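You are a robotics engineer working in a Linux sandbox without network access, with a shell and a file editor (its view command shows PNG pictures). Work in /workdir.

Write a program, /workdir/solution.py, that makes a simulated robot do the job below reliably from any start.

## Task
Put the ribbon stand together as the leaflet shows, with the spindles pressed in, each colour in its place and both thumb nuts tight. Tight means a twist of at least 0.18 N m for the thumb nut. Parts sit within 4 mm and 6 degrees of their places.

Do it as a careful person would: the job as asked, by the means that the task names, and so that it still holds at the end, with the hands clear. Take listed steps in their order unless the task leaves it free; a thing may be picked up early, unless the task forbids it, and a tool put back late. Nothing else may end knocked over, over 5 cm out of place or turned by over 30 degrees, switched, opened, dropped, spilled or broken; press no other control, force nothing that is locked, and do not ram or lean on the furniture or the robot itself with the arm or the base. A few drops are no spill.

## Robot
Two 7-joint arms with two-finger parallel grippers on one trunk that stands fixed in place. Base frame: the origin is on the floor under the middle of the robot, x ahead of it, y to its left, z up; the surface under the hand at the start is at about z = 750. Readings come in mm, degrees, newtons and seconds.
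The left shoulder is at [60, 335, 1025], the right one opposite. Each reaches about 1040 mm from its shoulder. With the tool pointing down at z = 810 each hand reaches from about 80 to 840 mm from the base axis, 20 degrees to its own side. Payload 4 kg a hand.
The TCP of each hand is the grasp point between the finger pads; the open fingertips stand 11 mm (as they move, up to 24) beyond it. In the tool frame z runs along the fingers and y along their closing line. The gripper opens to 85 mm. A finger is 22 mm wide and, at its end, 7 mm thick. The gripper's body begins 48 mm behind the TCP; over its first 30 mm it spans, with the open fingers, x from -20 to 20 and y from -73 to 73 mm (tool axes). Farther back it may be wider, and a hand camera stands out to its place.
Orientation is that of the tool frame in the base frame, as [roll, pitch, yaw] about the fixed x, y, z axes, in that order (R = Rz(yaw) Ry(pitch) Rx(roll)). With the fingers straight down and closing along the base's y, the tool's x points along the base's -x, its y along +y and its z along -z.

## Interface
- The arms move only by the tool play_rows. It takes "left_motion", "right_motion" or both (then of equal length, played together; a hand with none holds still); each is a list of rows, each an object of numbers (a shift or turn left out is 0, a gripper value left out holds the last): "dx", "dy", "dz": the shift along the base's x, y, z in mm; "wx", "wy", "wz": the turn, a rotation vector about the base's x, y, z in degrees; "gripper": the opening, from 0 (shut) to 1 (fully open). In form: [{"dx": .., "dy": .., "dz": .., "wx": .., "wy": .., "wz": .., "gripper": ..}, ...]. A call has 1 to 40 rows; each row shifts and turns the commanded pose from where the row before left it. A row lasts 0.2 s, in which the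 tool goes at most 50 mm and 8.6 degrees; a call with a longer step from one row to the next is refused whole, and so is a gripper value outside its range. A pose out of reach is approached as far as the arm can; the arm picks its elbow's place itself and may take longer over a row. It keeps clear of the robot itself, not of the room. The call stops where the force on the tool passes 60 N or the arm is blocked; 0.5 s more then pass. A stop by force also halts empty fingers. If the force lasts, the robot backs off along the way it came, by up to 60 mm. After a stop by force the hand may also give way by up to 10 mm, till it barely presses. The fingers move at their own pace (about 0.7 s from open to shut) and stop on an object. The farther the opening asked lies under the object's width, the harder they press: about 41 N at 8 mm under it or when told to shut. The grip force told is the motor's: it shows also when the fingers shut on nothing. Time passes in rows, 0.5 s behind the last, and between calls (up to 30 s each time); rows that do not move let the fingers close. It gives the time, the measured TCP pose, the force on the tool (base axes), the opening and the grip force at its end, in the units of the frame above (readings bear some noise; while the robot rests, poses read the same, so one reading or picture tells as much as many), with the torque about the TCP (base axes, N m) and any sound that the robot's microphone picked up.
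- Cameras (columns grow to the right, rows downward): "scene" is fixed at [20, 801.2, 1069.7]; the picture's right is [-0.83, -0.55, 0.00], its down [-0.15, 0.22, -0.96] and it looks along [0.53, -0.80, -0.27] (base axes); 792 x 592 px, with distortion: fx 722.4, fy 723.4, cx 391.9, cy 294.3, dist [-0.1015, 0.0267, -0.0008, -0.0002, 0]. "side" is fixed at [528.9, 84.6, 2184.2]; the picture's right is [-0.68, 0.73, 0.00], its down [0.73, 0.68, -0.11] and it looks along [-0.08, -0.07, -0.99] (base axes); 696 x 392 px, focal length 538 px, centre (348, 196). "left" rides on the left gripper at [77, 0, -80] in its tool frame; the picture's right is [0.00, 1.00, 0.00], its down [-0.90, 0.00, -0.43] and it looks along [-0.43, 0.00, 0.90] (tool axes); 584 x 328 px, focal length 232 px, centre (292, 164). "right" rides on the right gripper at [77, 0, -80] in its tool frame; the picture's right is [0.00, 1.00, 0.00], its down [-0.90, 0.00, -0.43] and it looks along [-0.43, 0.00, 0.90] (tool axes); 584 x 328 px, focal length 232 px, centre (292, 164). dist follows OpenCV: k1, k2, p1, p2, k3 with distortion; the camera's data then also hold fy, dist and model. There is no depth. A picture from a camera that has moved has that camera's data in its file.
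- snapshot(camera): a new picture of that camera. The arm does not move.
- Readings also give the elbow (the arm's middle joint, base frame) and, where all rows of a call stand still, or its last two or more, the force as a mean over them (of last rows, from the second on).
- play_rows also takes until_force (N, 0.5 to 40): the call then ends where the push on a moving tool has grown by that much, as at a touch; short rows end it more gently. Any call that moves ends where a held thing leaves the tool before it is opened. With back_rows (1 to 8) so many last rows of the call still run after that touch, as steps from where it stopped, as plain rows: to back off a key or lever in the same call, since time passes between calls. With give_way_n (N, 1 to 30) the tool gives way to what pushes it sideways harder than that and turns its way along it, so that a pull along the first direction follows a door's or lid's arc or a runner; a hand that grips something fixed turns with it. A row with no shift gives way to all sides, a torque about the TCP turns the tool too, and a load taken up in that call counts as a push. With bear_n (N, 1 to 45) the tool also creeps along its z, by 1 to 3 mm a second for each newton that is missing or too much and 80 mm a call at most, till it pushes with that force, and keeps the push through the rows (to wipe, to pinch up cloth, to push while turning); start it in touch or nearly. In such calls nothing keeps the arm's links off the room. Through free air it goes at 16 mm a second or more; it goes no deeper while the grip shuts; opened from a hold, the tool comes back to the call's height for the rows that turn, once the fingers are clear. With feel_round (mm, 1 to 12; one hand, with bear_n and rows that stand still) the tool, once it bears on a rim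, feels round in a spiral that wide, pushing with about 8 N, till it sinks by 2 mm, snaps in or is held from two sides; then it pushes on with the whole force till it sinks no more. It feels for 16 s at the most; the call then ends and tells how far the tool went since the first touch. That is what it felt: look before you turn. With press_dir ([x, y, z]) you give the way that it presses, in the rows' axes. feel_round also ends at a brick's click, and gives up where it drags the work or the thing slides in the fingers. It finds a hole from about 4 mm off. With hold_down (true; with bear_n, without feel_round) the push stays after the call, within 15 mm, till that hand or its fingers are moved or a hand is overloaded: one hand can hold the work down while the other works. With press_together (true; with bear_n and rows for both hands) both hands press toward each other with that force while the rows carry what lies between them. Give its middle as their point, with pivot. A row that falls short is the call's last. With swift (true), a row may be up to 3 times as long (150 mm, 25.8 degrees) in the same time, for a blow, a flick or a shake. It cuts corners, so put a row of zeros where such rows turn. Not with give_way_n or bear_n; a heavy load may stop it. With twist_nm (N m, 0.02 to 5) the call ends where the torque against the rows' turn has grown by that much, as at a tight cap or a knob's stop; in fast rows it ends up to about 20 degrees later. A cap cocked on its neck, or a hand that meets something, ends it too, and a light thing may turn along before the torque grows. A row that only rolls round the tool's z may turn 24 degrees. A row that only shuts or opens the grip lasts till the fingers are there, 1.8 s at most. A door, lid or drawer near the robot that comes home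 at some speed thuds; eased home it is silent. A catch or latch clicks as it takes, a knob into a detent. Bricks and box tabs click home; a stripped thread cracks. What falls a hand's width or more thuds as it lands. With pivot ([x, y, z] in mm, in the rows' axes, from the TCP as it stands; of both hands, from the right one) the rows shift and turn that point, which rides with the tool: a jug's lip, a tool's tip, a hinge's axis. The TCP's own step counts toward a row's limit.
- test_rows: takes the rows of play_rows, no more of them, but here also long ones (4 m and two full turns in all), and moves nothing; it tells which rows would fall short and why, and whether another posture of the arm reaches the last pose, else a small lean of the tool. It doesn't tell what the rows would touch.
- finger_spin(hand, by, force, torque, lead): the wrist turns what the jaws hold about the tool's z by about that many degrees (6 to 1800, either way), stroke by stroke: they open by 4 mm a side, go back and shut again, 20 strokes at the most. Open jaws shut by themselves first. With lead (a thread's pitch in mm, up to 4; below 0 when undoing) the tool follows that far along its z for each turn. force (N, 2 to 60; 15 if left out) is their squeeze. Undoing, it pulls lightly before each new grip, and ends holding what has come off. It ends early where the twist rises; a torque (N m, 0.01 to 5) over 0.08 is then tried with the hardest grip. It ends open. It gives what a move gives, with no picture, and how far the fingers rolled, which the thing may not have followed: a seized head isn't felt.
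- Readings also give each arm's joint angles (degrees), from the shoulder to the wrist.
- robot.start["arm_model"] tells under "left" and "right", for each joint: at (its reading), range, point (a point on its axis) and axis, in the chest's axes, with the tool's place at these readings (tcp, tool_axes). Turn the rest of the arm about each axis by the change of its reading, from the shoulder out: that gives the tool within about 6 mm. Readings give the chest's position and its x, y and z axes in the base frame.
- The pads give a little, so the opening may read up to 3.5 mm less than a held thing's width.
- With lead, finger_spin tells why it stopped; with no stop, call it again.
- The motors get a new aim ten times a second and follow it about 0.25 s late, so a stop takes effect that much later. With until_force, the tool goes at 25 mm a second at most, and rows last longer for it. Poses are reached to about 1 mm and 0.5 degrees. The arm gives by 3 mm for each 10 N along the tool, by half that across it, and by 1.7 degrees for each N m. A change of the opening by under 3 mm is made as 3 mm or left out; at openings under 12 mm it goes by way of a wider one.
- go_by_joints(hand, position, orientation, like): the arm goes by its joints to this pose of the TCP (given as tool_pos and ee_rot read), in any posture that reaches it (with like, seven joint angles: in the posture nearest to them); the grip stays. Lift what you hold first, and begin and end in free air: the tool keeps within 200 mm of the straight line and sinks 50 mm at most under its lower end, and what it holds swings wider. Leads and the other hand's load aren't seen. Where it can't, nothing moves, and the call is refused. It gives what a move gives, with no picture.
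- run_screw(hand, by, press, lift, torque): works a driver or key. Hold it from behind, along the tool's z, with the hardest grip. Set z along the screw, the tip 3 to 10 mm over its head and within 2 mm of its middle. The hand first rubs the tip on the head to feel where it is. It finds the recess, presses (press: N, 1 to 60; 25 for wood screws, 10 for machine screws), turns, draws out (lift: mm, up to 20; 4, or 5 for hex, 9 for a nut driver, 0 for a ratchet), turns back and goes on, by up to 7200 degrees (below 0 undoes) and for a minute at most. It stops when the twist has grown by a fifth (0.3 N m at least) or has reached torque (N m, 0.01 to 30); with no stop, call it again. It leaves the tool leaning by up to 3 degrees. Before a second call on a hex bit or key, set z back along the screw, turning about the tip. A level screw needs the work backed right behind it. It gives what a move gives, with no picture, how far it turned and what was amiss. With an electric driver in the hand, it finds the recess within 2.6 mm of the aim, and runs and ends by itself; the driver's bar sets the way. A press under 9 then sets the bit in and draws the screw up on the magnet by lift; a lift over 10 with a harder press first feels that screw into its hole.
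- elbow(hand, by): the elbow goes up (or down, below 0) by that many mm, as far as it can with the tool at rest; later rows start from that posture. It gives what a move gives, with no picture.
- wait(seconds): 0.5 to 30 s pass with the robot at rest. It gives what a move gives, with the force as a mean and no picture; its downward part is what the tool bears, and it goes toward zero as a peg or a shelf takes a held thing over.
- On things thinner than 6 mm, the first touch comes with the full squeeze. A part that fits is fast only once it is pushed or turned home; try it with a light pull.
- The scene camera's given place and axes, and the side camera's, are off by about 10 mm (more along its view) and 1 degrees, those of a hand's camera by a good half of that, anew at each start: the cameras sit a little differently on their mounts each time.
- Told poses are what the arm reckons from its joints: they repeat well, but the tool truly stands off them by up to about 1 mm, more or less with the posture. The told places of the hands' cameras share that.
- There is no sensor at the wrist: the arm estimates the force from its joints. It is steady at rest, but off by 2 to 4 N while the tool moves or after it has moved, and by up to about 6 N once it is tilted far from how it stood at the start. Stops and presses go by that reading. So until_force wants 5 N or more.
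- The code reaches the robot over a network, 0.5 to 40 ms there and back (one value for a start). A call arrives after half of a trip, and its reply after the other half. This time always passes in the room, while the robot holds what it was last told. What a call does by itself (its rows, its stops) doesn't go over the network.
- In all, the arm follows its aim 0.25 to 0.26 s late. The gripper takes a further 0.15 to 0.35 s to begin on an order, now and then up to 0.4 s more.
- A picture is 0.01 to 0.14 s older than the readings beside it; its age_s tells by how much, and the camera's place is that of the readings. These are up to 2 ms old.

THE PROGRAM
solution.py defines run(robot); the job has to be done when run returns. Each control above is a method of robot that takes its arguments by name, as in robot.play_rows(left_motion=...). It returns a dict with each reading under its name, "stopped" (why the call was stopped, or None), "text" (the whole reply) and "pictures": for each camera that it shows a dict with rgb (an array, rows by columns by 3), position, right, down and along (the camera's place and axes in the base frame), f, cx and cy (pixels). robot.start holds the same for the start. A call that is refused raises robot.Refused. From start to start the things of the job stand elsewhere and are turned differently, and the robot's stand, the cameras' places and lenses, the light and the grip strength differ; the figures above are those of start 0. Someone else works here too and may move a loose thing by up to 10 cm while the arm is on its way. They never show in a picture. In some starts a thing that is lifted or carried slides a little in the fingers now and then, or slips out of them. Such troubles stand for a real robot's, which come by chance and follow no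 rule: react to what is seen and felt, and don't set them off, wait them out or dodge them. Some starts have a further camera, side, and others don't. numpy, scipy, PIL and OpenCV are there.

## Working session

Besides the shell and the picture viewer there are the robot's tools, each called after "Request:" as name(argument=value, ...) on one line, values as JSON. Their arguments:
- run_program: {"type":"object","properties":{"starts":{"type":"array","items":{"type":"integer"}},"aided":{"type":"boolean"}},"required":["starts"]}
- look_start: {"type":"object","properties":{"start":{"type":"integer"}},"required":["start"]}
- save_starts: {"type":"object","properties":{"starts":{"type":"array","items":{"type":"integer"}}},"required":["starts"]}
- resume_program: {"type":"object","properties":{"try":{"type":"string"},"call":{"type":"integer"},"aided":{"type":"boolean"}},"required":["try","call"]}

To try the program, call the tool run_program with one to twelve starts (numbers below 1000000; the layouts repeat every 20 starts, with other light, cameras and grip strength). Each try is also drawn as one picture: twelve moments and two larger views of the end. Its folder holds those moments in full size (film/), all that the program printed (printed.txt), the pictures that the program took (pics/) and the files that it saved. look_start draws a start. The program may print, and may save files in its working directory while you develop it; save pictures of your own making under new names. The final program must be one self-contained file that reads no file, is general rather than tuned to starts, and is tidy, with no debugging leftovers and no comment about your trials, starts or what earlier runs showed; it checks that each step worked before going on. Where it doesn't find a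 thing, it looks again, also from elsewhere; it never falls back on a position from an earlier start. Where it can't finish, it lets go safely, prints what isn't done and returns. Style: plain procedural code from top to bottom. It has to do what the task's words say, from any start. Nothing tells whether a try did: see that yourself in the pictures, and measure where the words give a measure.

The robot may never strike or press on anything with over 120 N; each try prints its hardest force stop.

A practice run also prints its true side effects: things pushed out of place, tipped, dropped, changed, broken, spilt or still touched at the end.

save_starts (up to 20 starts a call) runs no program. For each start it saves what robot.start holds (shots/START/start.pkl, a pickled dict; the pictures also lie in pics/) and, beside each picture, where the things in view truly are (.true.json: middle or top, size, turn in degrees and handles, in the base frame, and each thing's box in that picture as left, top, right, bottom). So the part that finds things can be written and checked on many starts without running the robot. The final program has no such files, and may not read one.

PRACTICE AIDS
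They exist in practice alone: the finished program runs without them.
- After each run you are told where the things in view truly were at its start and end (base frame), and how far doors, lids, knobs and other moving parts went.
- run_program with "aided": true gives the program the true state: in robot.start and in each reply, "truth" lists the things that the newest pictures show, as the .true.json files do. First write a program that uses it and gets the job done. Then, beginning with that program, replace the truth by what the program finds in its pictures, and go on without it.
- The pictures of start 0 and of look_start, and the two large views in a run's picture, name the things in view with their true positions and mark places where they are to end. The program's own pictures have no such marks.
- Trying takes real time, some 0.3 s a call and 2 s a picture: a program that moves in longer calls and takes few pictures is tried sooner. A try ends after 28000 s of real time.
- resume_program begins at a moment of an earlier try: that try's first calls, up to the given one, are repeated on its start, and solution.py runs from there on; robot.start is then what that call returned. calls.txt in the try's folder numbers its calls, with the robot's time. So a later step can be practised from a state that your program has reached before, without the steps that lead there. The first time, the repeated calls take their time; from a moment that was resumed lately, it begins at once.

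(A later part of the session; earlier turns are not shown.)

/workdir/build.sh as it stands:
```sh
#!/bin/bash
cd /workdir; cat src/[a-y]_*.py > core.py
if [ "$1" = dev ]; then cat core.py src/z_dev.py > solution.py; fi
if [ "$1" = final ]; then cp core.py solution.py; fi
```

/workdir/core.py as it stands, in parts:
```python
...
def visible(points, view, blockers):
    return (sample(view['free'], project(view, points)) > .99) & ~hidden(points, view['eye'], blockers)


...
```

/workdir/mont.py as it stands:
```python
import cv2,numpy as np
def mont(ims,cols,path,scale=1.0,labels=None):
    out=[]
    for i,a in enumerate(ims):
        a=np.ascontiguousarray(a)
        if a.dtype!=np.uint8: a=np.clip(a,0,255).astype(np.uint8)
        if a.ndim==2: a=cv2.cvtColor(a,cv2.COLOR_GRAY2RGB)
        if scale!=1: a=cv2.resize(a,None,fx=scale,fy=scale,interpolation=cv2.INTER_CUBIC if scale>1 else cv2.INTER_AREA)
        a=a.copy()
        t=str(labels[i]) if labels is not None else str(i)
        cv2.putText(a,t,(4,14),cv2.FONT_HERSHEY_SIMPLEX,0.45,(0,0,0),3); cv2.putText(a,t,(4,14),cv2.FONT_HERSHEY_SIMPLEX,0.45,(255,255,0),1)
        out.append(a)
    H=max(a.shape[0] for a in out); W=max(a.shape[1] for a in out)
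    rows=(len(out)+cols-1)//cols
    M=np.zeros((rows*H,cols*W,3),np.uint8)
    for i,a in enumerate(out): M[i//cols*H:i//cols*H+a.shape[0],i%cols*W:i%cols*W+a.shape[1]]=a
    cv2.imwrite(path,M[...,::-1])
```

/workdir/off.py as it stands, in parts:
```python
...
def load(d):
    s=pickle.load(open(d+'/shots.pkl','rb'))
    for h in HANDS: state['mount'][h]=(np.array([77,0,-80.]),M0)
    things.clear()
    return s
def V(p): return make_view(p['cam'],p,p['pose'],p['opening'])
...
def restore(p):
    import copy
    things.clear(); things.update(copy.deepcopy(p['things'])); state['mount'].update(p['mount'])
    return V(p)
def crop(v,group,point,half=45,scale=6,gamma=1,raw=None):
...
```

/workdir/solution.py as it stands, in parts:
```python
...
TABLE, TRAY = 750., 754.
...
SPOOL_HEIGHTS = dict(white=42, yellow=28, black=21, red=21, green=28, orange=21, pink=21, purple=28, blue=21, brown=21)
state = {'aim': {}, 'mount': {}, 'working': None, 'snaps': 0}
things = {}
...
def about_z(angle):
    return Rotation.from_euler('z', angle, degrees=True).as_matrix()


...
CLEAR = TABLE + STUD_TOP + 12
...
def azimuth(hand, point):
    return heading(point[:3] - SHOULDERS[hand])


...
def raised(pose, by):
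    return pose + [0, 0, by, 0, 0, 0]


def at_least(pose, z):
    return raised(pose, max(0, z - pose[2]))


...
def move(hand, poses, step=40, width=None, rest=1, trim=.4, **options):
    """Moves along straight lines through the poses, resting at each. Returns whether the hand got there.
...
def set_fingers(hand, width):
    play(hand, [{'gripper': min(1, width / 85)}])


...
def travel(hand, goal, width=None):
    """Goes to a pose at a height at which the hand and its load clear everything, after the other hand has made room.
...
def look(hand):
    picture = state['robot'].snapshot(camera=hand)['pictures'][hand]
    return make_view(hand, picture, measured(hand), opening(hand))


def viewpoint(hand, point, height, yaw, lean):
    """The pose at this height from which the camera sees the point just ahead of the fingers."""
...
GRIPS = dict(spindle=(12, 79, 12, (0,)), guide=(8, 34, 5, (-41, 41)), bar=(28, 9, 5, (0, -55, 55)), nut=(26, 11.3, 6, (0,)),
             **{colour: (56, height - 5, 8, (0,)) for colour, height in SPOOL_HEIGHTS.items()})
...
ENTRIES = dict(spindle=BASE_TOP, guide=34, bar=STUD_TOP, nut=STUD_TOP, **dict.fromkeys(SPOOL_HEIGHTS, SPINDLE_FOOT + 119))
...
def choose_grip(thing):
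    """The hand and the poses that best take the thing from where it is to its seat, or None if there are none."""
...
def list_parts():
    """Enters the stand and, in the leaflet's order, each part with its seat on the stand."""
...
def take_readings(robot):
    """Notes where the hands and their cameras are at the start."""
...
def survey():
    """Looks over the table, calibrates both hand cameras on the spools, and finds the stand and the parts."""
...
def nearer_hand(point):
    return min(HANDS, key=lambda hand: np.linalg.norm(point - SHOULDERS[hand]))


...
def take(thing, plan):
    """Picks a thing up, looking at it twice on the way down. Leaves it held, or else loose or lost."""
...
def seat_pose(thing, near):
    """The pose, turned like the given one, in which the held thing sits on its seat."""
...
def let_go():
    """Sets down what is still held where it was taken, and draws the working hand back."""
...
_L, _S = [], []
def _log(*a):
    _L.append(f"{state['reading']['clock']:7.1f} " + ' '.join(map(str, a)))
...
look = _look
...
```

```bash
cd /workdir && cat > exp_drop.py <<'E'

# ---- experiment: let things fall on the way, and look at them
def drop_views(place):
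    hand = nearer_hand(place)
    for turn, side in ((-45, -90), (-45, 90), (45, 90), (45, -90)):
        yaw = azimuth(hand, place) + turn
        travel(hand, viewpoint(hand, np.r_[place[:2], TRAY + 10] + side * about_z(yaw)[:, 1], 950, yaw, 15), width=85)
        look(hand)
def _run(robot):
    parts = list_parts(); take_readings(robot)
    survey()
    rng = np.random.default_rng(int(abs(robot.start['left_tool_pos'][0]) * 1000))
    out = []
    for name in ['spindle 1', 'spindle 2', 'spindle 3'] + list(rng.choice(list(SPOOL_HEIGHTS), 2, replace=False)) + [rng.choice(['guide', 'bar', 'nut 1'])]:
        t = things[name]
        if t['state'] != 'loose': continue
        for _ in range(3):
            if t['state'] == 'loose':
                plan = choose_grip(t)
                if plan: take(t, plan)
        if t['state'] != 'held': continue
        hand = plan['hand']
        a = state['aim'][hand]
        goal = raised(seat_pose(t, plan['leave']), CLEAR - TABLE - t['seat'][2])
        phase = rng.choice(['lift', 'carry', 'down'])
        if phase == 'lift':
            move(hand, [raised(a, rng.uniform(0, 70))], step=25)
        elif phase == 'carry':
            top = np.r_[a[:2], goal[2], a[3:]]
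            move(hand, [top, top + (goal - top) * rng.uniform(.15, .9)])
        else:
            travel(hand, goal)
            move(hand, [raised(goal, -rng.uniform(0, 1) * (CLEAR - TABLE - ENTRIES[t['kind']] - 12))], step=20)
        place = t['at'].copy()
        t['state'] = 'lost'
        set_fingers(hand, GRIPS[t['kind']][0] + 8)
        move(hand, [at_least(state['aim'][hand], CLEAR + 60)])
        _log('DROP', name, phase, place)
        n = len(_S)
        drop_views(place)
        for s in _S[n:]: s.update(dropped=name, phase=phase, place=place)
    let_go()
E
./build.sh dev && cat exp_drop.py >> solution.py && python3 -c "import solution"
```

```text
(no output)
```

Request:
run_program(starts=[80,81,82,83,85,87,88,91,93,94,96,99], aided=true)

```text
start 80: the program ran to its end; ended at 221 s after 145 calls; force stops 0; side effects: none; picture: runs/018_start80/film.png
truly, at the start (base frame, mm): ribbon stand base middle [515.0, 0.0, 818.0], turned -90.0 degrees; white ribbon spool middle [462.0, 359.0, 775.0], turned -90.0 degrees; red ribbon spool middle [380.0, -403.0, 764.0], turned -90.0 degrees; pink ribbon spool middle [380.0, 403.0, 764.0], turned -90.0 degrees; yellow ribbon spool middle [484.0, -402.0, 768.0], turned 109.0 degrees; green ribbon spool middle [380.0, 227.0, 768.0], turned -90.0 degrees; purple ribbon spool middle [380.0, -227.0, 768.0], turned -90.0 degrees; black ribbon spool middle [380.0, 315.0, 764.0], turned -90.0 degrees; orange ribbon spool middle [462.0, -271.0, 764.0], turned -90.0 degrees; blue ribbon spool middle [380.0, -315.0, 764.0], turned -90.0 degrees; brown ribbon spool middle [462.0, 271.0, 764.0], turned -90.0 degrees; ribbon guide middle [538.0, -315.0, 774.0], turned -90.0 degrees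; top bar middle [362.0, -10.0, 756.0], turned -92.0 degrees; spindle middle [530.0, 405.0, 813.0], turned -90.0 degrees; spindle middle [530.0, 350.0, 813.0], turned -90.0 degrees; spindle middle [530.0, 295.0, 813.0], turned -90.0 degrees
truly, at the end (base frame, mm): ribbon stand base middle [515.0, 0.0, 818.0], turned -90.0 degrees; white ribbon spool middle [462.0, 359.0, 775.0], turned -90.0 degrees; red ribbon spool middle [380.0, -403.0, 764.0], turned -90.0 degrees; pink ribbon spool middle [380.0, 403.0, 764.0], turned -90.0 degrees; yellow ribbon spool middle [484.0, -402.0, 768.0], turned 109.0 degrees; green ribbon spool middle [380.0, 227.0, 768.0], turned -90.0 degrees; purple ribbon spool middle [380.0, -227.0, 768.0], turned -90.0 degrees; black ribbon spool middle [380.0, 315.0, 764.0], turned -90.0 degrees; orange ribbon spool middle [503.0, -174.0, 768.0], turned -74.0 degrees; blue ribbon spool middle [380.0, -315.0, 764.0], turned -92.0 degrees; brown ribbon spool middle [462.0, 271.0, 764.0], turned -90.0 degrees; ribbon guide middle [538.0, -320.0, 774.0], turned -90.0 degrees; top bar middle [362.0, -10.0, 756.0], turned -92.0 degrees; spindle middle [699.0, 163.0, 759.0], turned -7.0 degrees; spindle middle [533.0, 0.0, 816.0], turned -78.0 degrees; spindle middle [533.0, -82.0, 816.0], turned -78.0 degrees
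clock 221.0 pictures 47

start 81: the program ran to its end; ended at 232 s after 141 calls; force stops 0; side effects: none; picture: runs/018_start81/film.png
truly, at the start (base frame, mm): ribbon stand base middle [562.0, 48.0, 818.0], turned -164.0 degrees; white ribbon spool middle [462.0, 409.0, 775.0], turned -90.0 degrees; red ribbon spool middle [375.0, -345.0, 764.0], turned -90.0 degrees; pink ribbon spool middle [380.0, 453.0, 764.0], turned -90.0 degrees; yellow ribbon spool middle [457.0, -300.0, 768.0], turned -90.0 degrees; green ribbon spool middle [380.0, 277.0, 768.0], turned -90.0 degrees; purple ribbon spool middle [374.0, -169.0, 768.0], turned -90.0 degrees; black ribbon spool middle [380.0, 365.0, 764.0], turned -90.0 degrees; orange ribbon spool middle [456.0, -212.0, 764.0], turned -90.0 degrees; blue ribbon spool middle [375.0, -257.0, 764.0], turned -90.0 degrees; brown ribbon spool middle [462.0, 321.0, 764.0], turned -90.0 degrees; ribbon guide middle [533.0, -256.0, 774.0], turned -90.0 degrees; top bar middle [375.0, 50.0, 756.0], turned -90.0 degrees; spindle middle [530.0, 455.0, 813.0], turned -90.0 degrees; spindle middle [530.0, 400.0, 813.0], turned -90.0 degrees; spindle middle [530.0, 345.0, 813.0], turned -90.0 degrees
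truly, at the end (base frame, mm): ribbon stand base middle [562.0, 48.0, 818.0], turned -164.0 degrees; white ribbon spool middle [462.0, 409.0, 775.0], turned -90.0 degrees; red ribbon spool middle [375.0, -345.0, 764.0], turned -90.0 degrees; pink ribbon spool middle [380.0, 453.0, 764.0], turned -90.0 degrees; yellow ribbon spool middle [568.0, 31.0, 785.0], turned -88.0 degrees; green ribbon spool middle [380.0, 277.0, 768.0], turned -90.0 degrees; purple ribbon spool middle [374.0, -169.0, 768.0], turned -90.0 degrees; black ribbon spool middle [380.0, 365.0, 764.0], turned -90.0 degrees; orange ribbon spool middle [456.0, -212.0, 764.0], turned -90.0 degrees; blue ribbon spool middle [471.0, -50.0, 774.0], turned -93.0 degrees; brown ribbon spool middle [462.0, 321.0, 764.0], turned -90.0 degrees; ribbon guide middle [533.0, -256.0, 774.0], turned -90.0 degrees; top bar middle [373.0, 52.0, 756.0], turned -90.0 degrees; spindle middle [488.0, 8.0, 818.0], turned -91.0 degrees; spindle middle [530.0, 400.0, 813.0], turned -87.0 degrees; spindle middle [530.0, 345.0, 813.0], turned -97.0 degrees
clock 231.8 pictures 44

start 82: the program ran to its end; ended at 217 s after 131 calls; force stops 0; side effects: none; picture: runs/018_start82/film.png
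truly, at the start (base frame, mm): ribbon stand base middle [515.0, 50.0, 818.0], turned -90.0 degrees; white ribbon spool middle [473.0, 464.0, 775.0], turned 175.0 degrees; red ribbon spool middle [379.0, -343.0, 764.0], turned -90.0 degrees; pink ribbon spool middle [380.0, 453.0, 764.0], turned -90.0 degrees; yellow ribbon spool middle [461.0, -299.0, 768.0], turned -90.0 degrees; green ribbon spool middle [380.0, 277.0, 768.0], turned -90.0 degrees; purple ribbon spool middle [379.0, -167.0, 768.0], turned -90.0 degrees; black ribbon spool middle [380.0, 365.0, 764.0], turned -90.0 degrees; orange ribbon spool middle [461.0, -211.0, 764.0], turned -90.0 degrees; blue ribbon spool middle [379.0, -255.0, 764.0], turned -90.0 degrees; brown ribbon spool middle [462.0, 321.0, 764.0], turned -90.0 degrees; ribbon guide middle [537.0, -255.0, 774.0], turned -90.0 degrees; top bar middle [364.0, 60.0, 756.0], turned -84.0 degrees; spindle middle [530.0, 455.0, 813.0], turned -90.0 degrees; spindle middle [530.0, 400.0, 813.0], turned -90.0 degrees; spindle middle [530.0, 345.0, 813.0], turned -90.0 degrees
truly, at the end (base frame, mm): ribbon stand base middle [515.0, 50.0, 818.0], turned -90.0 degrees; white ribbon spool middle [473.0, 464.0, 775.0], turned 175.0 degrees; red ribbon spool middle [379.0, -343.0, 764.0], turned -90.0 degrees; pink ribbon spool middle [380.0, 453.0, 764.0], turned -90.0 degrees; yellow ribbon spool middle [461.0, -299.0, 768.0], turned -90.0 degrees; green ribbon spool middle [380.0, 277.0, 768.0], turned -90.0 degrees; purple ribbon spool middle [379.0, -167.0, 768.0], turned -90.0 degrees; black ribbon spool middle [380.0, 365.0, 764.0], turned -90.0 degrees; orange ribbon spool middle [398.0, -9.0, 778.0], turned 96.0 degrees; blue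 ribbon spool middle [379.0, -255.0, 764.0], turned -90.0 degrees; brown ribbon spool middle [532.0, -30.0, 781.0], turned -92.0 degrees; ribbon guide middle [537.0, -258.0, 774.0], turned -90.0 degrees; top bar middle [363.0, 60.0, 756.0], turned -84.0 degrees; spindle middle [533.0, 50.0, 816.0], turned -77.0 degrees; spindle middle [495.0, 378.0, 763.0], turned -158.0 degrees; spindle middle [531.0, 114.0, 830.0], turned -114.0 degrees
clock 217.4 pictures 40

start 83: the program ran to its end; ended at 223 s after 139 calls; force stops 0; side effects: none; picture: runs/018_start83/film.png
truly, at the start (base frame, mm): ribbon stand base middle [565.0, 0.0, 818.0], turned -90.0 degrees; white ribbon spool middle [532.0, 396.0, 775.0], turned 93.0 degrees; red ribbon spool middle [420.0, -397.0, 764.0], turned -93.0 degrees; pink ribbon spool middle [435.0, 401.0, 764.0], turned -90.0 degrees; yellow ribbon spool middle [519.0, -376.0, 768.0], turned 62.0 degrees; green ribbon spool middle [434.0, 225.0, 768.0], turned -90.0 degrees; purple ribbon spool middle [428.0, -221.0, 768.0], turned -93.0 degrees; black ribbon spool middle [434.0, 313.0, 764.0], turned -90.0 degrees; orange ribbon spool middle [508.0, -269.0, 764.0], turned -93.0 degrees; blue ribbon spool middle [424.0, -309.0, 764.0], turned -93.0 degrees; brown ribbon spool middle [516.0, 269.0, 764.0], turned -90.0 degrees; ribbon guide middle [582.0, -316.0, 774.0], turned -93.0 degrees; top bar middle [410.0, 15.0, 756.0], turned -88.0 degrees; spindle middle [585.0, 402.0, 813.0], turned -90.0 degrees; spindle middle [585.0, 347.0, 813.0], turned -90.0 degrees; spindle middle [584.0, 292.0, 813.0], turned -90.0 degrees
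truly, at the end (base frame, mm): ribbon stand base middle [565.0, 0.0, 818.0], turned -90.0 degrees; white ribbon spool middle [576.0, 174.0, 783.0], turned 69.0 degrees; red ribbon spool middle [420.0, -397.0, 764.0], turned -93.0 degrees; pink ribbon spool middle [435.0, 401.0, 764.0], turned -90.0 degrees; yellow ribbon spool middle [519.0, -376.0, 768.0], turned 62.0 degrees; green ribbon spool middle [455.0, 193.0, 772.0], turned -95.0 degrees; purple ribbon spool middle [428.0, -221.0, 768.0], turned -93.0 degrees; black ribbon spool middle [434.0, 313.0, 764.0], turned -90.0 degrees; orange ribbon spool middle [508.0, -269.0, 764.0], turned -93.0 degrees; blue ribbon spool middle [424.0, -309.0, 764.0], turned -93.0 degrees; brown ribbon spool middle [516.0, 269.0, 764.0], turned -90.0 degrees; ribbon guide middle [582.0, -316.0, 774.0], turned -93.0 degrees; top bar middle [445.0, 12.0, 756.0], turned -89.0 degrees; spindle middle [583.0, 0.0, 818.0], turned -108.0 degrees; spindle middle [585.0, 347.0, 813.0], turned -78.0 degrees; spindle middle [584.0, 293.0, 813.0], turned -62.0 degrees
clock 223.1 pictures 44

start 85: the program ran to its end; ended at 234 s after 146 calls; force stops 0; side effects: none; picture: runs/018_start85/film.png
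truly, at the start (base frame, mm): ribbon stand base middle [515.0, 0.0, 818.0], turned -90.0 degrees; white ribbon spool middle [468.0, 364.0, 775.0], turned -90.0 degrees; red ribbon spool middle [380.0, -403.0, 764.0], turned -90.0 degrees; pink ribbon spool middle [386.0, 408.0, 764.0], turned -90.0 degrees; yellow ribbon spool middle [454.0, -372.0, 768.0], turned 100.0 degrees; green ribbon spool middle [386.0, 232.0, 768.0], turned -90.0 degrees; purple ribbon spool middle [380.0, -227.0, 768.0], turned -90.0 degrees; black ribbon spool middle [386.0, 320.0, 764.0], turned -90.0 degrees; orange ribbon spool middle [462.0, -271.0, 764.0], turned -90.0 degrees; blue ribbon spool middle [380.0, -315.0, 764.0], turned -90.0 degrees; brown ribbon spool middle [468.0, 276.0, 764.0], turned -90.0 degrees; ribbon guide middle [538.0, -315.0, 774.0], turned -90.0 degrees; top bar middle [362.0, -16.0, 756.0], turned -94.0 degrees; spindle middle [536.0, 410.0, 813.0], turned -90.0 degrees; spindle middle [536.0, 355.0, 813.0], turned -90.0 degrees; spindle middle [536.0, 300.0, 813.0], turned -90.0 degrees
truly, at the end (base frame, mm): ribbon stand base middle [515.0, 0.0, 818.0], turned -90.0 degrees; white ribbon spool middle [468.0, 364.0, 775.0], turned -91.0 degrees; red ribbon spool middle [380.0, -403.0, 764.0], turned -90.0 degrees; pink ribbon spool middle [386.0, 408.0, 764.0], turned -90.0 degrees; yellow ribbon spool middle [454.0, -372.0, 768.0], turned 100.0 degrees; green ribbon spool middle [386.0, 232.0, 768.0], turned -90.0 degrees; purple ribbon spool middle [380.0, -227.0, 768.0], turned -90.0 degrees; black ribbon spool middle [533.0, -83.0, 781.0], turned -103.0 degrees; orange ribbon spool middle [462.0, -271.0, 764.0], turned -90.0 degrees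; blue ribbon spool middle [380.0, -315.0, 764.0], turned -90.0 degrees; brown ribbon spool middle [467.0, 276.0, 764.0], turned -90.0 degrees; ribbon guide middle [473.0, -7.0, 798.0], turned -90.0 degrees; top bar middle [362.0, -16.0, 756.0], turned -94.0 degrees; spindle middle [536.0, 410.0, 813.0], turned -87.0 degrees; spindle middle [533.0, 0.0, 818.0], turned -79.0 degrees; spindle middle [510.0, 327.0, 763.0], turned 177.0 degrees
clock 233.9 pictures 46

start 87: the program ran to its end; ended at 238 s after 145 calls; force stops 0; side effects: none; picture: runs/018_start87/film.png
truly, at the start (base frame, mm): ribbon stand base middle [615.0, 0.0, 818.0], turned -90.0 degrees; white ribbon spool middle [562.0, 359.0, 775.0], turned -90.0 degrees; red ribbon spool middle [472.0, -400.0, 764.0], turned -90.0 degrees; pink ribbon spool middle [480.0, 403.0, 764.0], turned -90.0 degrees; yellow ribbon spool middle [554.0, -356.0, 768.0], turned -90.0 degrees; green ribbon spool middle [480.0, 227.0, 768.0], turned -90.0 degrees; purple ribbon spool middle [473.0, -224.0, 768.0], turned -90.0 degrees; black ribbon spool middle [480.0, 315.0, 764.0], turned -90.0 degrees; orange ribbon spool middle [554.0, -268.0, 764.0], turned -90.0 degrees; blue ribbon spool middle [472.0, -312.0, 764.0], turned -90.0 degrees; brown ribbon spool middle [562.0, 271.0, 764.0], turned -90.0 degrees; ribbon guide middle [630.0, -313.0, 774.0], turned -90.0 degrees; top bar middle [483.0, -12.0, 756.0], turned -91.0 degrees; spindle middle [630.0, 405.0, 813.0], turned -90.0 degrees; spindle middle [630.0, 350.0, 813.0], turned -90.0 degrees; spindle middle [630.0, 295.0, 813.0], turned -90.0 degrees
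truly, at the end (base frame, mm): ribbon stand base middle [615.0, 0.0, 818.0], turned -90.0 degrees; white ribbon spool middle [558.0, 362.0, 775.0], turned -93.0 degrees; red ribbon spool middle [472.0, -402.0, 764.0], turned -88.0 degrees; pink ribbon spool middle [480.0, 403.0, 764.0], turned -90.0 degrees; yellow ribbon spool middle [554.0, -356.0, 768.0], turned -90.0 degrees; green ribbon spool middle [480.0, 227.0, 768.0], turned -90.0 degrees; purple ribbon spool middle [473.0, -224.0, 768.0], turned -90.0 degrees; black ribbon spool middle [620.0, -85.0, 792.0], turned -109.0 degrees; orange ribbon spool middle [554.0, -268.0, 764.0], turned -90.0 degrees; blue ribbon spool middle [472.0, -312.0, 764.0], turned -90.0 degrees; brown ribbon spool middle [562.0, 271.0, 764.0], turned -90.0 degrees; ribbon guide middle [630.0, -313.0, 774.0], turned -90.0 degrees; top bar middle [483.0, -12.0, 756.0], turned -91.0 degrees; spindle middle [698.0, -80.0, 770.0], turned -78.0 degrees; spindle middle [608.0, 367.0, 763.0], turned 23.0 degrees; spindle middle [585.0, 57.0, 780.0], turned -1.0 degrees
clock 237.6 pictures 44

start 88: the program ran to its end; ended at 227 s after 146 calls; force stops 0; side effects: none; picture: runs/018_start88/film.png
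truly, at the start (base frame, mm): ribbon stand base middle [615.0, 100.0, 818.0], turned -90.0 degrees; white ribbon spool middle [562.0, 459.0, 775.0], turned -90.0 degrees; red ribbon spool middle [480.0, -303.0, 764.0], turned -90.0 degrees; pink ribbon spool middle [480.0, 503.0, 764.0], turned -90.0 degrees; yellow ribbon spool middle [570.0, -280.0, 768.0], turned -36.0 degrees; green ribbon spool middle [480.0, 327.0, 768.0], turned -90.0 degrees; purple ribbon spool middle [480.0, -127.0, 768.0], turned -90.0 degrees; black ribbon spool middle [480.0, 415.0, 764.0], turned -90.0 degrees; orange ribbon spool middle [562.0, -171.0, 764.0], turned -90.0 degrees; blue ribbon spool middle [480.0, -215.0, 764.0], turned -90.0 degrees; brown ribbon spool middle [562.0, 371.0, 764.0], turned -90.0 degrees; ribbon guide middle [638.0, -215.0, 774.0], turned -90.0 degrees; top bar middle [466.0, 83.0, 756.0], turned -86.0 degrees; spindle middle [630.0, 505.0, 813.0], turned -90.0 degrees; spindle middle [630.0, 450.0, 813.0], turned -90.0 degrees; spindle middle [630.0, 395.0, 813.0], turned -90.0 degrees
truly, at the end (base frame, mm): ribbon stand base middle [615.0, 100.0, 818.0], turned -90.0 degrees; white ribbon spool middle [562.0, 459.0, 775.0], turned -90.0 degrees; red ribbon spool middle [480.0, -303.0, 764.0], turned -90.0 degrees; pink ribbon spool middle [633.0, 182.0, 781.0], turned -68.0 degrees; yellow ribbon spool middle [570.0, -280.0, 768.0], turned -36.0 degrees; green ribbon spool middle [480.0, 327.0, 768.0], turned -90.0 degrees; purple ribbon spool middle [480.0, -127.0, 768.0], turned -90.0 degrees; black ribbon spool middle [480.0, 415.0, 764.0], turned -90.0 degrees; orange ribbon spool middle [633.0, 17.0, 781.0], turned -78.0 degrees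; blue ribbon spool middle [480.0, -215.0, 764.0], turned -90.0 degrees; brown ribbon spool middle [562.0, 371.0, 764.0], turned -90.0 degrees; ribbon guide middle [638.0, -215.0, 774.0], turned -90.0 degrees; top bar middle [466.0, 83.0, 756.0], turned -86.0 degrees; spindle middle [630.0, 505.0, 813.0], turned -106.0 degrees; spindle middle [633.0, 100.0, 818.0], turned -62.0 degrees; spindle middle [721.0, 201.0, 767.0], turned -89.0 degrees
clock 227.1 pictures 46

start 91: the program ran to its end; ended at 189 s after 118 calls; force stops 0; side effects: none; picture: runs/018_start91/film.png
truly, at the start (base frame, mm): ribbon stand base middle [678.0, 13.0, 818.0], turned -177.0 degrees; white ribbon spool middle [562.0, 359.0, 775.0], turned -90.0 degrees; red ribbon spool middle [480.0, -403.0, 764.0], turned -90.0 degrees; pink ribbon spool middle [480.0, 403.0, 764.0], turned -90.0 degrees; yellow ribbon spool middle [562.0, -359.0, 768.0], turned -90.0 degrees; green ribbon spool middle [480.0, 227.0, 768.0], turned -90.0 degrees; purple ribbon spool middle [480.0, -227.0, 768.0], turned -90.0 degrees; black ribbon spool middle [480.0, 315.0, 764.0], turned -90.0 degrees; orange ribbon spool middle [562.0, -271.0, 764.0], turned -90.0 degrees; blue ribbon spool middle [480.0, -315.0, 764.0], turned -90.0 degrees; brown ribbon spool middle [562.0, 271.0, 764.0], turned -90.0 degrees; ribbon guide middle [638.0, -315.0, 774.0], turned -90.0 degrees; top bar middle [461.0, 5.0, 756.0], turned -91.0 degrees; spindle middle [630.0, 405.0, 813.0], turned -90.0 degrees; spindle middle [630.0, 350.0, 813.0], turned -90.0 degrees; spindle middle [630.0, 295.0, 813.0], turned -90.0 degrees
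truly, at the end (base frame, mm): ribbon stand base middle [678.0, 13.0, 818.0], turned -177.0 degrees; white ribbon spool middle [562.0, 359.0, 775.0], turned -90.0 degrees; red ribbon spool middle [480.0, -403.0, 764.0], turned -90.0 degrees; pink ribbon spool middle [480.0, 403.0, 764.0], turned -90.0 degrees; yellow ribbon spool middle [562.0, -359.0, 768.0], turned -90.0 degrees; green ribbon spool middle [480.0, 227.0, 768.0], turned -90.0 degrees; purple ribbon spool middle [480.0, -227.0, 768.0], turned -90.0 degrees; black ribbon spool middle [480.0, 315.0, 764.0], turned -90.0 degrees; orange ribbon spool middle [562.0, -271.0, 764.0], turned -90.0 degrees; blue ribbon spool middle [555.0, -121.0, 760.0], turned -90.0 degrees; brown ribbon spool middle [562.0, 271.0, 764.0], turned -90.0 degrees; ribbon guide middle [638.0, -315.0, 774.0], turned -90.0 degrees; top bar middle [461.0, 5.0, 756.0], turned -91.0 degrees; spindle middle [707.0, 167.0, 809.0], turned -81.0 degrees; spindle middle [663.0, 126.0, 809.0], turned -111.0 degrees; spindle middle [620.0, 202.0, 813.0], turned -92.0 degrees
clock 188.9 pictures 39

start 93: the program ran to its end; ended at 184 s after 107 calls; force stops 0; side effects: none; picture: runs/018_start93/film.png
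truly, at the start (base frame, mm): ribbon stand base middle [685.0, 37.0, 818.0], turned 168.0 degrees; white ribbon spool middle [562.0, 409.0, 775.0], turned -90.0 degrees; red ribbon spool middle [480.0, -353.0, 764.0], turned -90.0 degrees; pink ribbon spool middle [480.0, 453.0, 764.0], turned -90.0 degrees; yellow ribbon spool middle [560.0, -351.0, 768.0], turned 113.0 degrees; green ribbon spool middle [480.0, 277.0, 768.0], turned -90.0 degrees; purple ribbon spool middle [480.0, -177.0, 768.0], turned -90.0 degrees; black ribbon spool middle [480.0, 365.0, 764.0], turned -90.0 degrees; orange ribbon spool middle [562.0, -221.0, 764.0], turned -90.0 degrees; blue ribbon spool middle [480.0, -265.0, 764.0], turned -90.0 degrees; brown ribbon spool middle [562.0, 321.0, 764.0], turned -90.0 degrees; ribbon guide middle [638.0, -265.0, 774.0], turned -90.0 degrees; top bar middle [463.0, 34.0, 756.0], turned -89.0 degrees; spindle middle [630.0, 455.0, 813.0], turned -90.0 degrees; spindle middle [630.0, 400.0, 813.0], turned -90.0 degrees; spindle middle [630.0, 345.0, 813.0], turned -90.0 degrees
truly, at the end (base frame, mm): ribbon stand base middle [685.0, 37.0, 818.0], turned 168.0 degrees; white ribbon spool middle [562.0, 409.0, 775.0], turned -90.0 degrees; red ribbon spool middle [480.0, -353.0, 764.0], turned -90.0 degrees; pink ribbon spool middle [480.0, 453.0, 764.0], turned -90.0 degrees; yellow ribbon spool middle [605.0, -232.0, 781.0], turned 109.0 degrees; green ribbon spool middle [480.0, 277.0, 768.0], turned -90.0 degrees; purple ribbon spool middle [480.0, -177.0, 768.0], turned -90.0 degrees; black ribbon spool middle [480.0, 365.0, 764.0], turned -90.0 degrees; orange ribbon spool middle [563.0, -221.0, 764.0], turned -90.0 degrees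; blue ribbon spool middle [514.0, -197.0, 783.0], turned -106.0 degrees; brown ribbon spool middle [562.0, 321.0, 764.0], turned -90.0 degrees; ribbon guide middle [640.0, -265.0, 774.0], turned -90.0 degrees; top bar middle [468.0, 35.0, 756.0], turned -99.0 degrees; spindle middle [630.0, 455.0, 813.0], turned -90.0 degrees; spindle middle [630.0, 400.0, 813.0], turned -90.0 degrees; spindle middle [697.0, 73.0, 778.0], turned -2.0 degrees
clock 184.0 pictures 36

start 94: the program ran to its end; ended at 236 s after 145 calls; force stops 0; side effects: none; picture: runs/018_start94/film.png
truly, at the start (base frame, mm): ribbon stand base middle [665.0, 50.0, 818.0], turned -90.0 degrees; white ribbon spool middle [625.0, 455.0, 775.0], turned -174.0 degrees; red ribbon spool middle [530.0, -353.0, 764.0], turned -90.0 degrees; pink ribbon spool middle [537.0, 449.0, 764.0], turned -89.0 degrees; yellow ribbon spool middle [635.0, -331.0, 768.0], turned -2.0 degrees; green ribbon spool middle [540.0, 273.0, 768.0], turned -89.0 degrees; purple ribbon spool middle [530.0, -177.0, 768.0], turned -90.0 degrees; black ribbon spool middle [538.0, 361.0, 764.0], turned -89.0 degrees; orange ribbon spool middle [612.0, -221.0, 764.0], turned -90.0 degrees; blue ribbon spool middle [530.0, -265.0, 764.0], turned -90.0 degrees; brown ribbon spool middle [621.0, 318.0, 764.0], turned -89.0 degrees; ribbon guide middle [688.0, -265.0, 774.0], turned -90.0 degrees; top bar middle [511.0, 36.0, 756.0], turned -90.0 degrees; spindle middle [687.0, 453.0, 813.0], turned -89.0 degrees; spindle middle [688.0, 398.0, 813.0], turned -89.0 degrees; spindle middle [689.0, 343.0, 813.0], turned -89.0 degrees
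truly, at the end (base frame, mm): ribbon stand base middle [665.0, 50.0, 818.0], turned -90.0 degrees; white ribbon spool middle [625.0, 455.0, 775.0], turned -174.0 degrees; red ribbon spool middle [530.0, -353.0, 764.0], turned -90.0 degrees; pink ribbon spool middle [537.0, 449.0, 764.0], turned -89.0 degrees; yellow ribbon spool middle [635.0, -331.0, 768.0], turned -2.0 degrees; green ribbon spool middle [540.0, 273.0, 768.0], turned -89.0 degrees; purple ribbon spool middle [530.0, -177.0, 768.0], turned -90.0 degrees; black ribbon spool middle [553.0, 60.0, 760.0], turned 16.0 degrees; orange ribbon spool middle [611.0, -220.0, 764.0], turned -94.0 degrees; blue ribbon spool middle [530.0, -265.0, 764.0], turned -90.0 degrees; brown ribbon spool middle [621.0, 318.0, 764.0], turned -89.0 degrees; ribbon guide middle [688.0, -265.0, 774.0], turned -90.0 degrees; top bar middle [511.0, 36.0, 756.0], turned -90.0 degrees; spindle middle [648.0, -85.0, 779.0], turned 115.0 degrees; spindle middle [827.0, -56.0, 759.0], turned 126.0 degrees; spindle middle [688.0, 344.0, 813.0], turned -78.0 degrees
clock 235.8 pictures 44

start 96: the program ran to its end; ended at 211 s after 135 calls; force stops 0; side effects: none; picture: runs/018_start96/film.png
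truly, at the start (base frame, mm): ribbon stand base middle [665.0, 100.0, 818.0], turned -90.0 degrees; white ribbon spool middle [612.0, 459.0, 775.0], turned -90.0 degrees; red ribbon spool middle [530.0, -303.0, 764.0], turned -90.0 degrees; pink ribbon spool middle [530.0, 503.0, 764.0], turned -90.0 degrees; yellow ribbon spool middle [620.0, -305.0, 768.0], turned -165.0 degrees; green ribbon spool middle [530.0, 327.0, 768.0], turned -90.0 degrees; purple ribbon spool middle [530.0, -127.0, 768.0], turned -90.0 degrees; black ribbon spool middle [530.0, 415.0, 764.0], turned -90.0 degrees; orange ribbon spool middle [612.0, -171.0, 764.0], turned -90.0 degrees; blue ribbon spool middle [530.0, -215.0, 764.0], turned -90.0 degrees; brown ribbon spool middle [612.0, 371.0, 764.0], turned -90.0 degrees; ribbon guide middle [688.0, -215.0, 774.0], turned -90.0 degrees; top bar middle [515.0, 101.0, 756.0], turned -90.0 degrees; spindle middle [680.0, 505.0, 813.0], turned -90.0 degrees; spindle middle [680.0, 450.0, 813.0], turned -90.0 degrees; spindle middle [680.0, 395.0, 813.0], turned -90.0 degrees
truly, at the end (base frame, mm): ribbon stand base middle [665.0, 100.0, 818.0], turned -90.0 degrees; white ribbon spool middle [612.0, 459.0, 775.0], turned -90.0 degrees; red ribbon spool middle [530.0, -303.0, 764.0], turned -90.0 degrees; pink ribbon spool middle [530.0, 503.0, 764.0], turned -90.0 degrees; yellow ribbon spool middle [620.0, -305.0, 768.0], turned -165.0 degrees; green ribbon spool middle [530.0, 327.0, 768.0], turned -90.0 degrees; purple ribbon spool middle [530.0, -127.0, 768.0], turned -90.0 degrees; black ribbon spool middle [577.0, 251.0, 760.0], turned -115.0 degrees; orange ribbon spool middle [612.0, -171.0, 764.0], turned -90.0 degrees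; blue ribbon spool middle [609.0, -96.0, 768.0], turned -85.0 degrees; brown ribbon spool middle [612.0, 371.0, 764.0], turned -90.0 degrees; ribbon guide middle [688.0, -215.0, 774.0], turned -90.0 degrees; top bar middle [515.0, 101.0, 756.0], turned -90.0 degrees; spindle middle [680.0, 505.0, 813.0], turned -106.0 degrees; spindle middle [682.0, 291.0, 813.0], turned -74.0 degrees; spindle middle [680.0, 395.0, 813.0], turned -91.0 degrees
clock 210.5 pictures 44

start 99: the program ran to its end; ended at 221 s after 138 calls; force stops 0; side effects: none; picture: runs/018_start99/film.png
truly, at the start (base frame, mm): ribbon stand base middle [615.0, 150.0, 818.0], turned -90.0 degrees; white ribbon spool middle [575.0, 564.0, 775.0], turned -84.0 degrees; red ribbon spool middle [480.0, -253.0, 764.0], turned -90.0 degrees; pink ribbon spool middle [480.0, 553.0, 764.0], turned -90.0 degrees; yellow ribbon spool middle [572.0, -242.0, 768.0], turned 141.0 degrees; green ribbon spool middle [480.0, 377.0, 768.0], turned -90.0 degrees; purple ribbon spool middle [480.0, -77.0, 768.0], turned -90.0 degrees; black ribbon spool middle [480.0, 465.0, 764.0], turned -90.0 degrees; orange ribbon spool middle [562.0, -121.0, 764.0], turned -90.0 degrees; blue ribbon spool middle [480.0, -165.0, 764.0], turned -90.0 degrees; brown ribbon spool middle [562.0, 421.0, 764.0], turned -90.0 degrees; ribbon guide middle [638.0, -165.0, 774.0], turned -90.0 degrees; top bar middle [471.0, 147.0, 756.0], turned -86.0 degrees; spindle middle [630.0, 555.0, 813.0], turned -90.0 degrees; spindle middle [630.0, 500.0, 813.0], turned -90.0 degrees; spindle middle [630.0, 445.0, 813.0], turned -90.0 degrees
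truly, at the end (base frame, mm): ribbon stand base middle [615.0, 150.0, 818.0], turned -90.0 degrees; white ribbon spool middle [575.0, 564.0, 775.0], turned -84.0 degrees; red ribbon spool middle [480.0, -253.0, 764.0], turned -90.0 degrees; pink ribbon spool middle [480.0, 553.0, 764.0], turned -90.0 degrees; yellow ribbon spool middle [562.0, -24.0, 772.0], turned 89.0 degrees; green ribbon spool middle [456.0, 305.0, 772.0], turned -129.0 degrees; purple ribbon spool middle [480.0, -77.0, 768.0], turned -90.0 degrees; black ribbon spool middle [480.0, 465.0, 764.0], turned -90.0 degrees; orange ribbon spool middle [562.0, -121.0, 764.0], turned -90.0 degrees; blue ribbon spool middle [480.0, -165.0, 764.0], turned -90.0 degrees; brown ribbon spool middle [562.0, 421.0, 764.0], turned -90.0 degrees; ribbon guide middle [638.0, -167.0, 774.0], turned -90.0 degrees; top bar middle [470.0, 147.0, 756.0], turned -86.0 degrees; spindle middle [630.0, 555.0, 813.0], turned -79.0 degrees; spindle middle [630.0, 500.0, 813.0], turned -97.0 degrees; spindle middle [697.0, 128.0, 770.0], turned -158.0 degrees
clock 220.5 pictures 44
```

```bash
cd /workdir && cat > t56.py <<'E'
from off import *
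rows=[]
ims=[];lab=[]
for d in sorted(glob.glob('runs/018_*')):
    s=load(d); log=open(d+'/log.txt').read()
    if 'SURVEY True' not in log or 'SEARCH' in log: print(d[-2:], [l[8:40] for l in log.split('\n') if 'SEARCH' in l or 'SURVEY' in l])
    idx=[i for i,p in enumerate(s) if 'dropped' in p]
    for k in range(0,len(idx),4):
        P=[s[i] for i in idx[k:k+4]]; name=P[0]['dropped']
        key={'bar':'top bar'}.get(name,name.split()[0])
        before={tuple(t['centre']) for p in s[:idx[k]] for t in p['truth'] or []}
        T={tuple(t['centre']):t for p in P for t in p['truth'] or [] if key in t['name']}
        new=[t for c,t in T.items() if c not in before]
        t=min(new or T.values(),key=lambda t:np.linalg.norm((np.array(t['centre'])-P[0]['place'])[:2]),default=None)
        rows.append((name.split()[0] if name.split()[0] not in SPOOL_HEIGHTS else 'spool',d[-2:],idx[k],P[0]['phase'],int(P[0]['place'][2]),
          None if t is None else (int(np.linalg.norm((np.array(t['centre'])-P[0]['place'])[:2])),t['tilt'],t['foot_top_z'])))
for kind in ('spindle','spool','guide','bar'):
    print(kind,' '.join(f"{r[1]}#{r[2]}{r[3][0]}{r[4]}:d{r[5][0]},t{r[5][1]:.0f},z{r[5][2][0]:.0f}-{r[5][2][1]:.0f};" if r[5] else f'{r[1]}#{r[2]}none' for r in rows if r[0]==kind))
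print([r[1:4] for r in rows if r[0]=='nut'])
E
python3 t56.py
```

```text
85 ['SEARCH white', "SURVEY True [('stand', array([51"]
93 ['SEARCH spindle 3', "SURVEY True [('stand', array([68"]
spindle 80#10c898:d166,t93,z740-777; 80#16d882:d0,t0,z757-876; 80#22d824:d0,t0,z757-876; 81#10l813:d1,t0,z754-873; 81#16l809:d0,t0,z754-873; 81#22d795:d0,t0,z758-877; 82#10c899:d78,t93,z744-781; 82#16d853:d0,t0,z757-876; 82#22c898:d1,t0,z771-890; 83#10l819:d0,t0,z754-873; 83#16d810:d0,t0,z758-877; 83#22l838:d1,t0,z754-873; 85#12c899:d76,t93,z748-777; 85#18d790:d0,t0,z758-877; 85#24l802:d1,t0,z754-873; 87#10c899:d72,t93,z745-780; 87#16d880:d74,t93,z763-797; 87#22d826:d65,t105,z740-801; 88#10c898:d89,t101,z742-791; 88#16d894:d0,t0,z758-877; 88#22l822:d0,t0,z754-873; 91#10c898:d0,t0,z750-869; 91#16c899:d3,t0,z750-869; 91#22c898:d1,t0,z754-873; 93#14d864:d56,t95,z758-799; 94#10l800:d0,t0,z754-873; 94#16d859:d53,t93,z765-795; 94#22d878:d38,t93,z764-795; 96#10l807:d0,t0,z754-873; 96#16c899:d0,t0,z754-873; 96#22l821:d0,t0,z754-873; 99#10l790:d0,t0,z754-873; 99#16l800:d1,t0,z754-873; 99#22d825:d88,t105,z742-799;
spool 80#28l810:d0,t0,z754-775; 80#37c899:d0,t15,z749-788; 81#28d892:d0,t0,z771-799; 81#34c898:d10,t36,z746-803; 82#28c899:d136,t90,z746-810; 82#34d889:d2,t0,z771-792; 83#28c899:d5,t8,z754-789; 83#34c899:d21,t36,z746-821; 85#30l813:d1,t0,z754-796; 85#36d897:d0,t0,z771-792; 87#28l844:d1,t0,z754-775; 87#34d898:d12,t26,z766-819; 88#28d899:d0,t0,z771-792; 88#36d897:d0,t0,z771-792; 91#28c898:d1,t0,z750-771; 91#34l812:d1,t0,z754-775; 93#20c899:d7,t54,z746-819; 93#26c898:d5,t33,z747-814; 94#28d888:d159,t180,z750-771; 94#34l814:d2,t0,z754-775; 96#28c899:d0,t7,z754-782; 96#34c899:d18,t0,z750-771; 99#28c898:d58,t162,z750-794; 99#34c899:d96,t161,z746-798;
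guide 80#43l810:d6,t0,z754-794; 85#42d893:d5,t4,z771-825; 99#40l792:d3,t0,z754-794;
bar 81#40l782:d3,t0,z750-762; 83#40c898:d1,t0,z750-762; 93#32l824:d5,t0,z750-762; 96#40l800:d1,t0,z750-762;
[('87', 40, np.str_('carry')), ('88', 42, np.str_('carry')), ('94', 40, np.str_('down'))]
```

```bash
cd /workdir && cat > drops.py <<'E'
from off import *
def drops(pattern='runs/018_*'):
    for d in sorted(glob.glob(pattern)):
        s=load(d)
        idx=[i for i,p in enumerate(s) if 'dropped' in p]
        for k in range(0,len(idx),4):
            P=[s[i] for i in idx[k:k+4]]; name=P[0]['dropped']
            key={'bar':'top bar'}.get(name,name.split()[0])
            before={tuple(t['centre']) for p in s[:idx[k]] for t in p['truth'] or []}
            T={tuple(t['centre']):t for p in P for t in p['truth'] or [] if key in t['name']}
            new=[t for c,t in T.items() if c not in before]
            t=min(new or T.values(),key=lambda t:np.linalg.norm((np.array(t['centre'])-P[0]['place'])[:2]),default=None)
            yield d[-2:]+'#%d'%idx[k],name,P,t,list(T.values())
E
cat > t57.py <<'E'
from drops import *
ims=[];lab=[]
for tag,name,P,t,T in drops():
    if 'spindle' in name and t['tilt']>10:
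        restore(P[0]); vs=[V(p) for p in P]; c=np.array(t['centre'])
        vs=sorted(zip(vs,P),key=lambda v:-visible(c+np.array([[0,0,0],[40,0,0],[-40,0,0],[0,40,0],[0,-40,0]]),v[0],[]).sum())
        for v,p in vs[:2]:
            ims.append(crop(v,[],c,half=64,scale=2.4,raw=p['rgb'])); lab.append(f"{tag} y{t['yaw']:.0f} t{t['tilt']}")
mont(ims,5,'v/a.png',1,lab)
E
python3 t57.py
```

```text
(no output)
```

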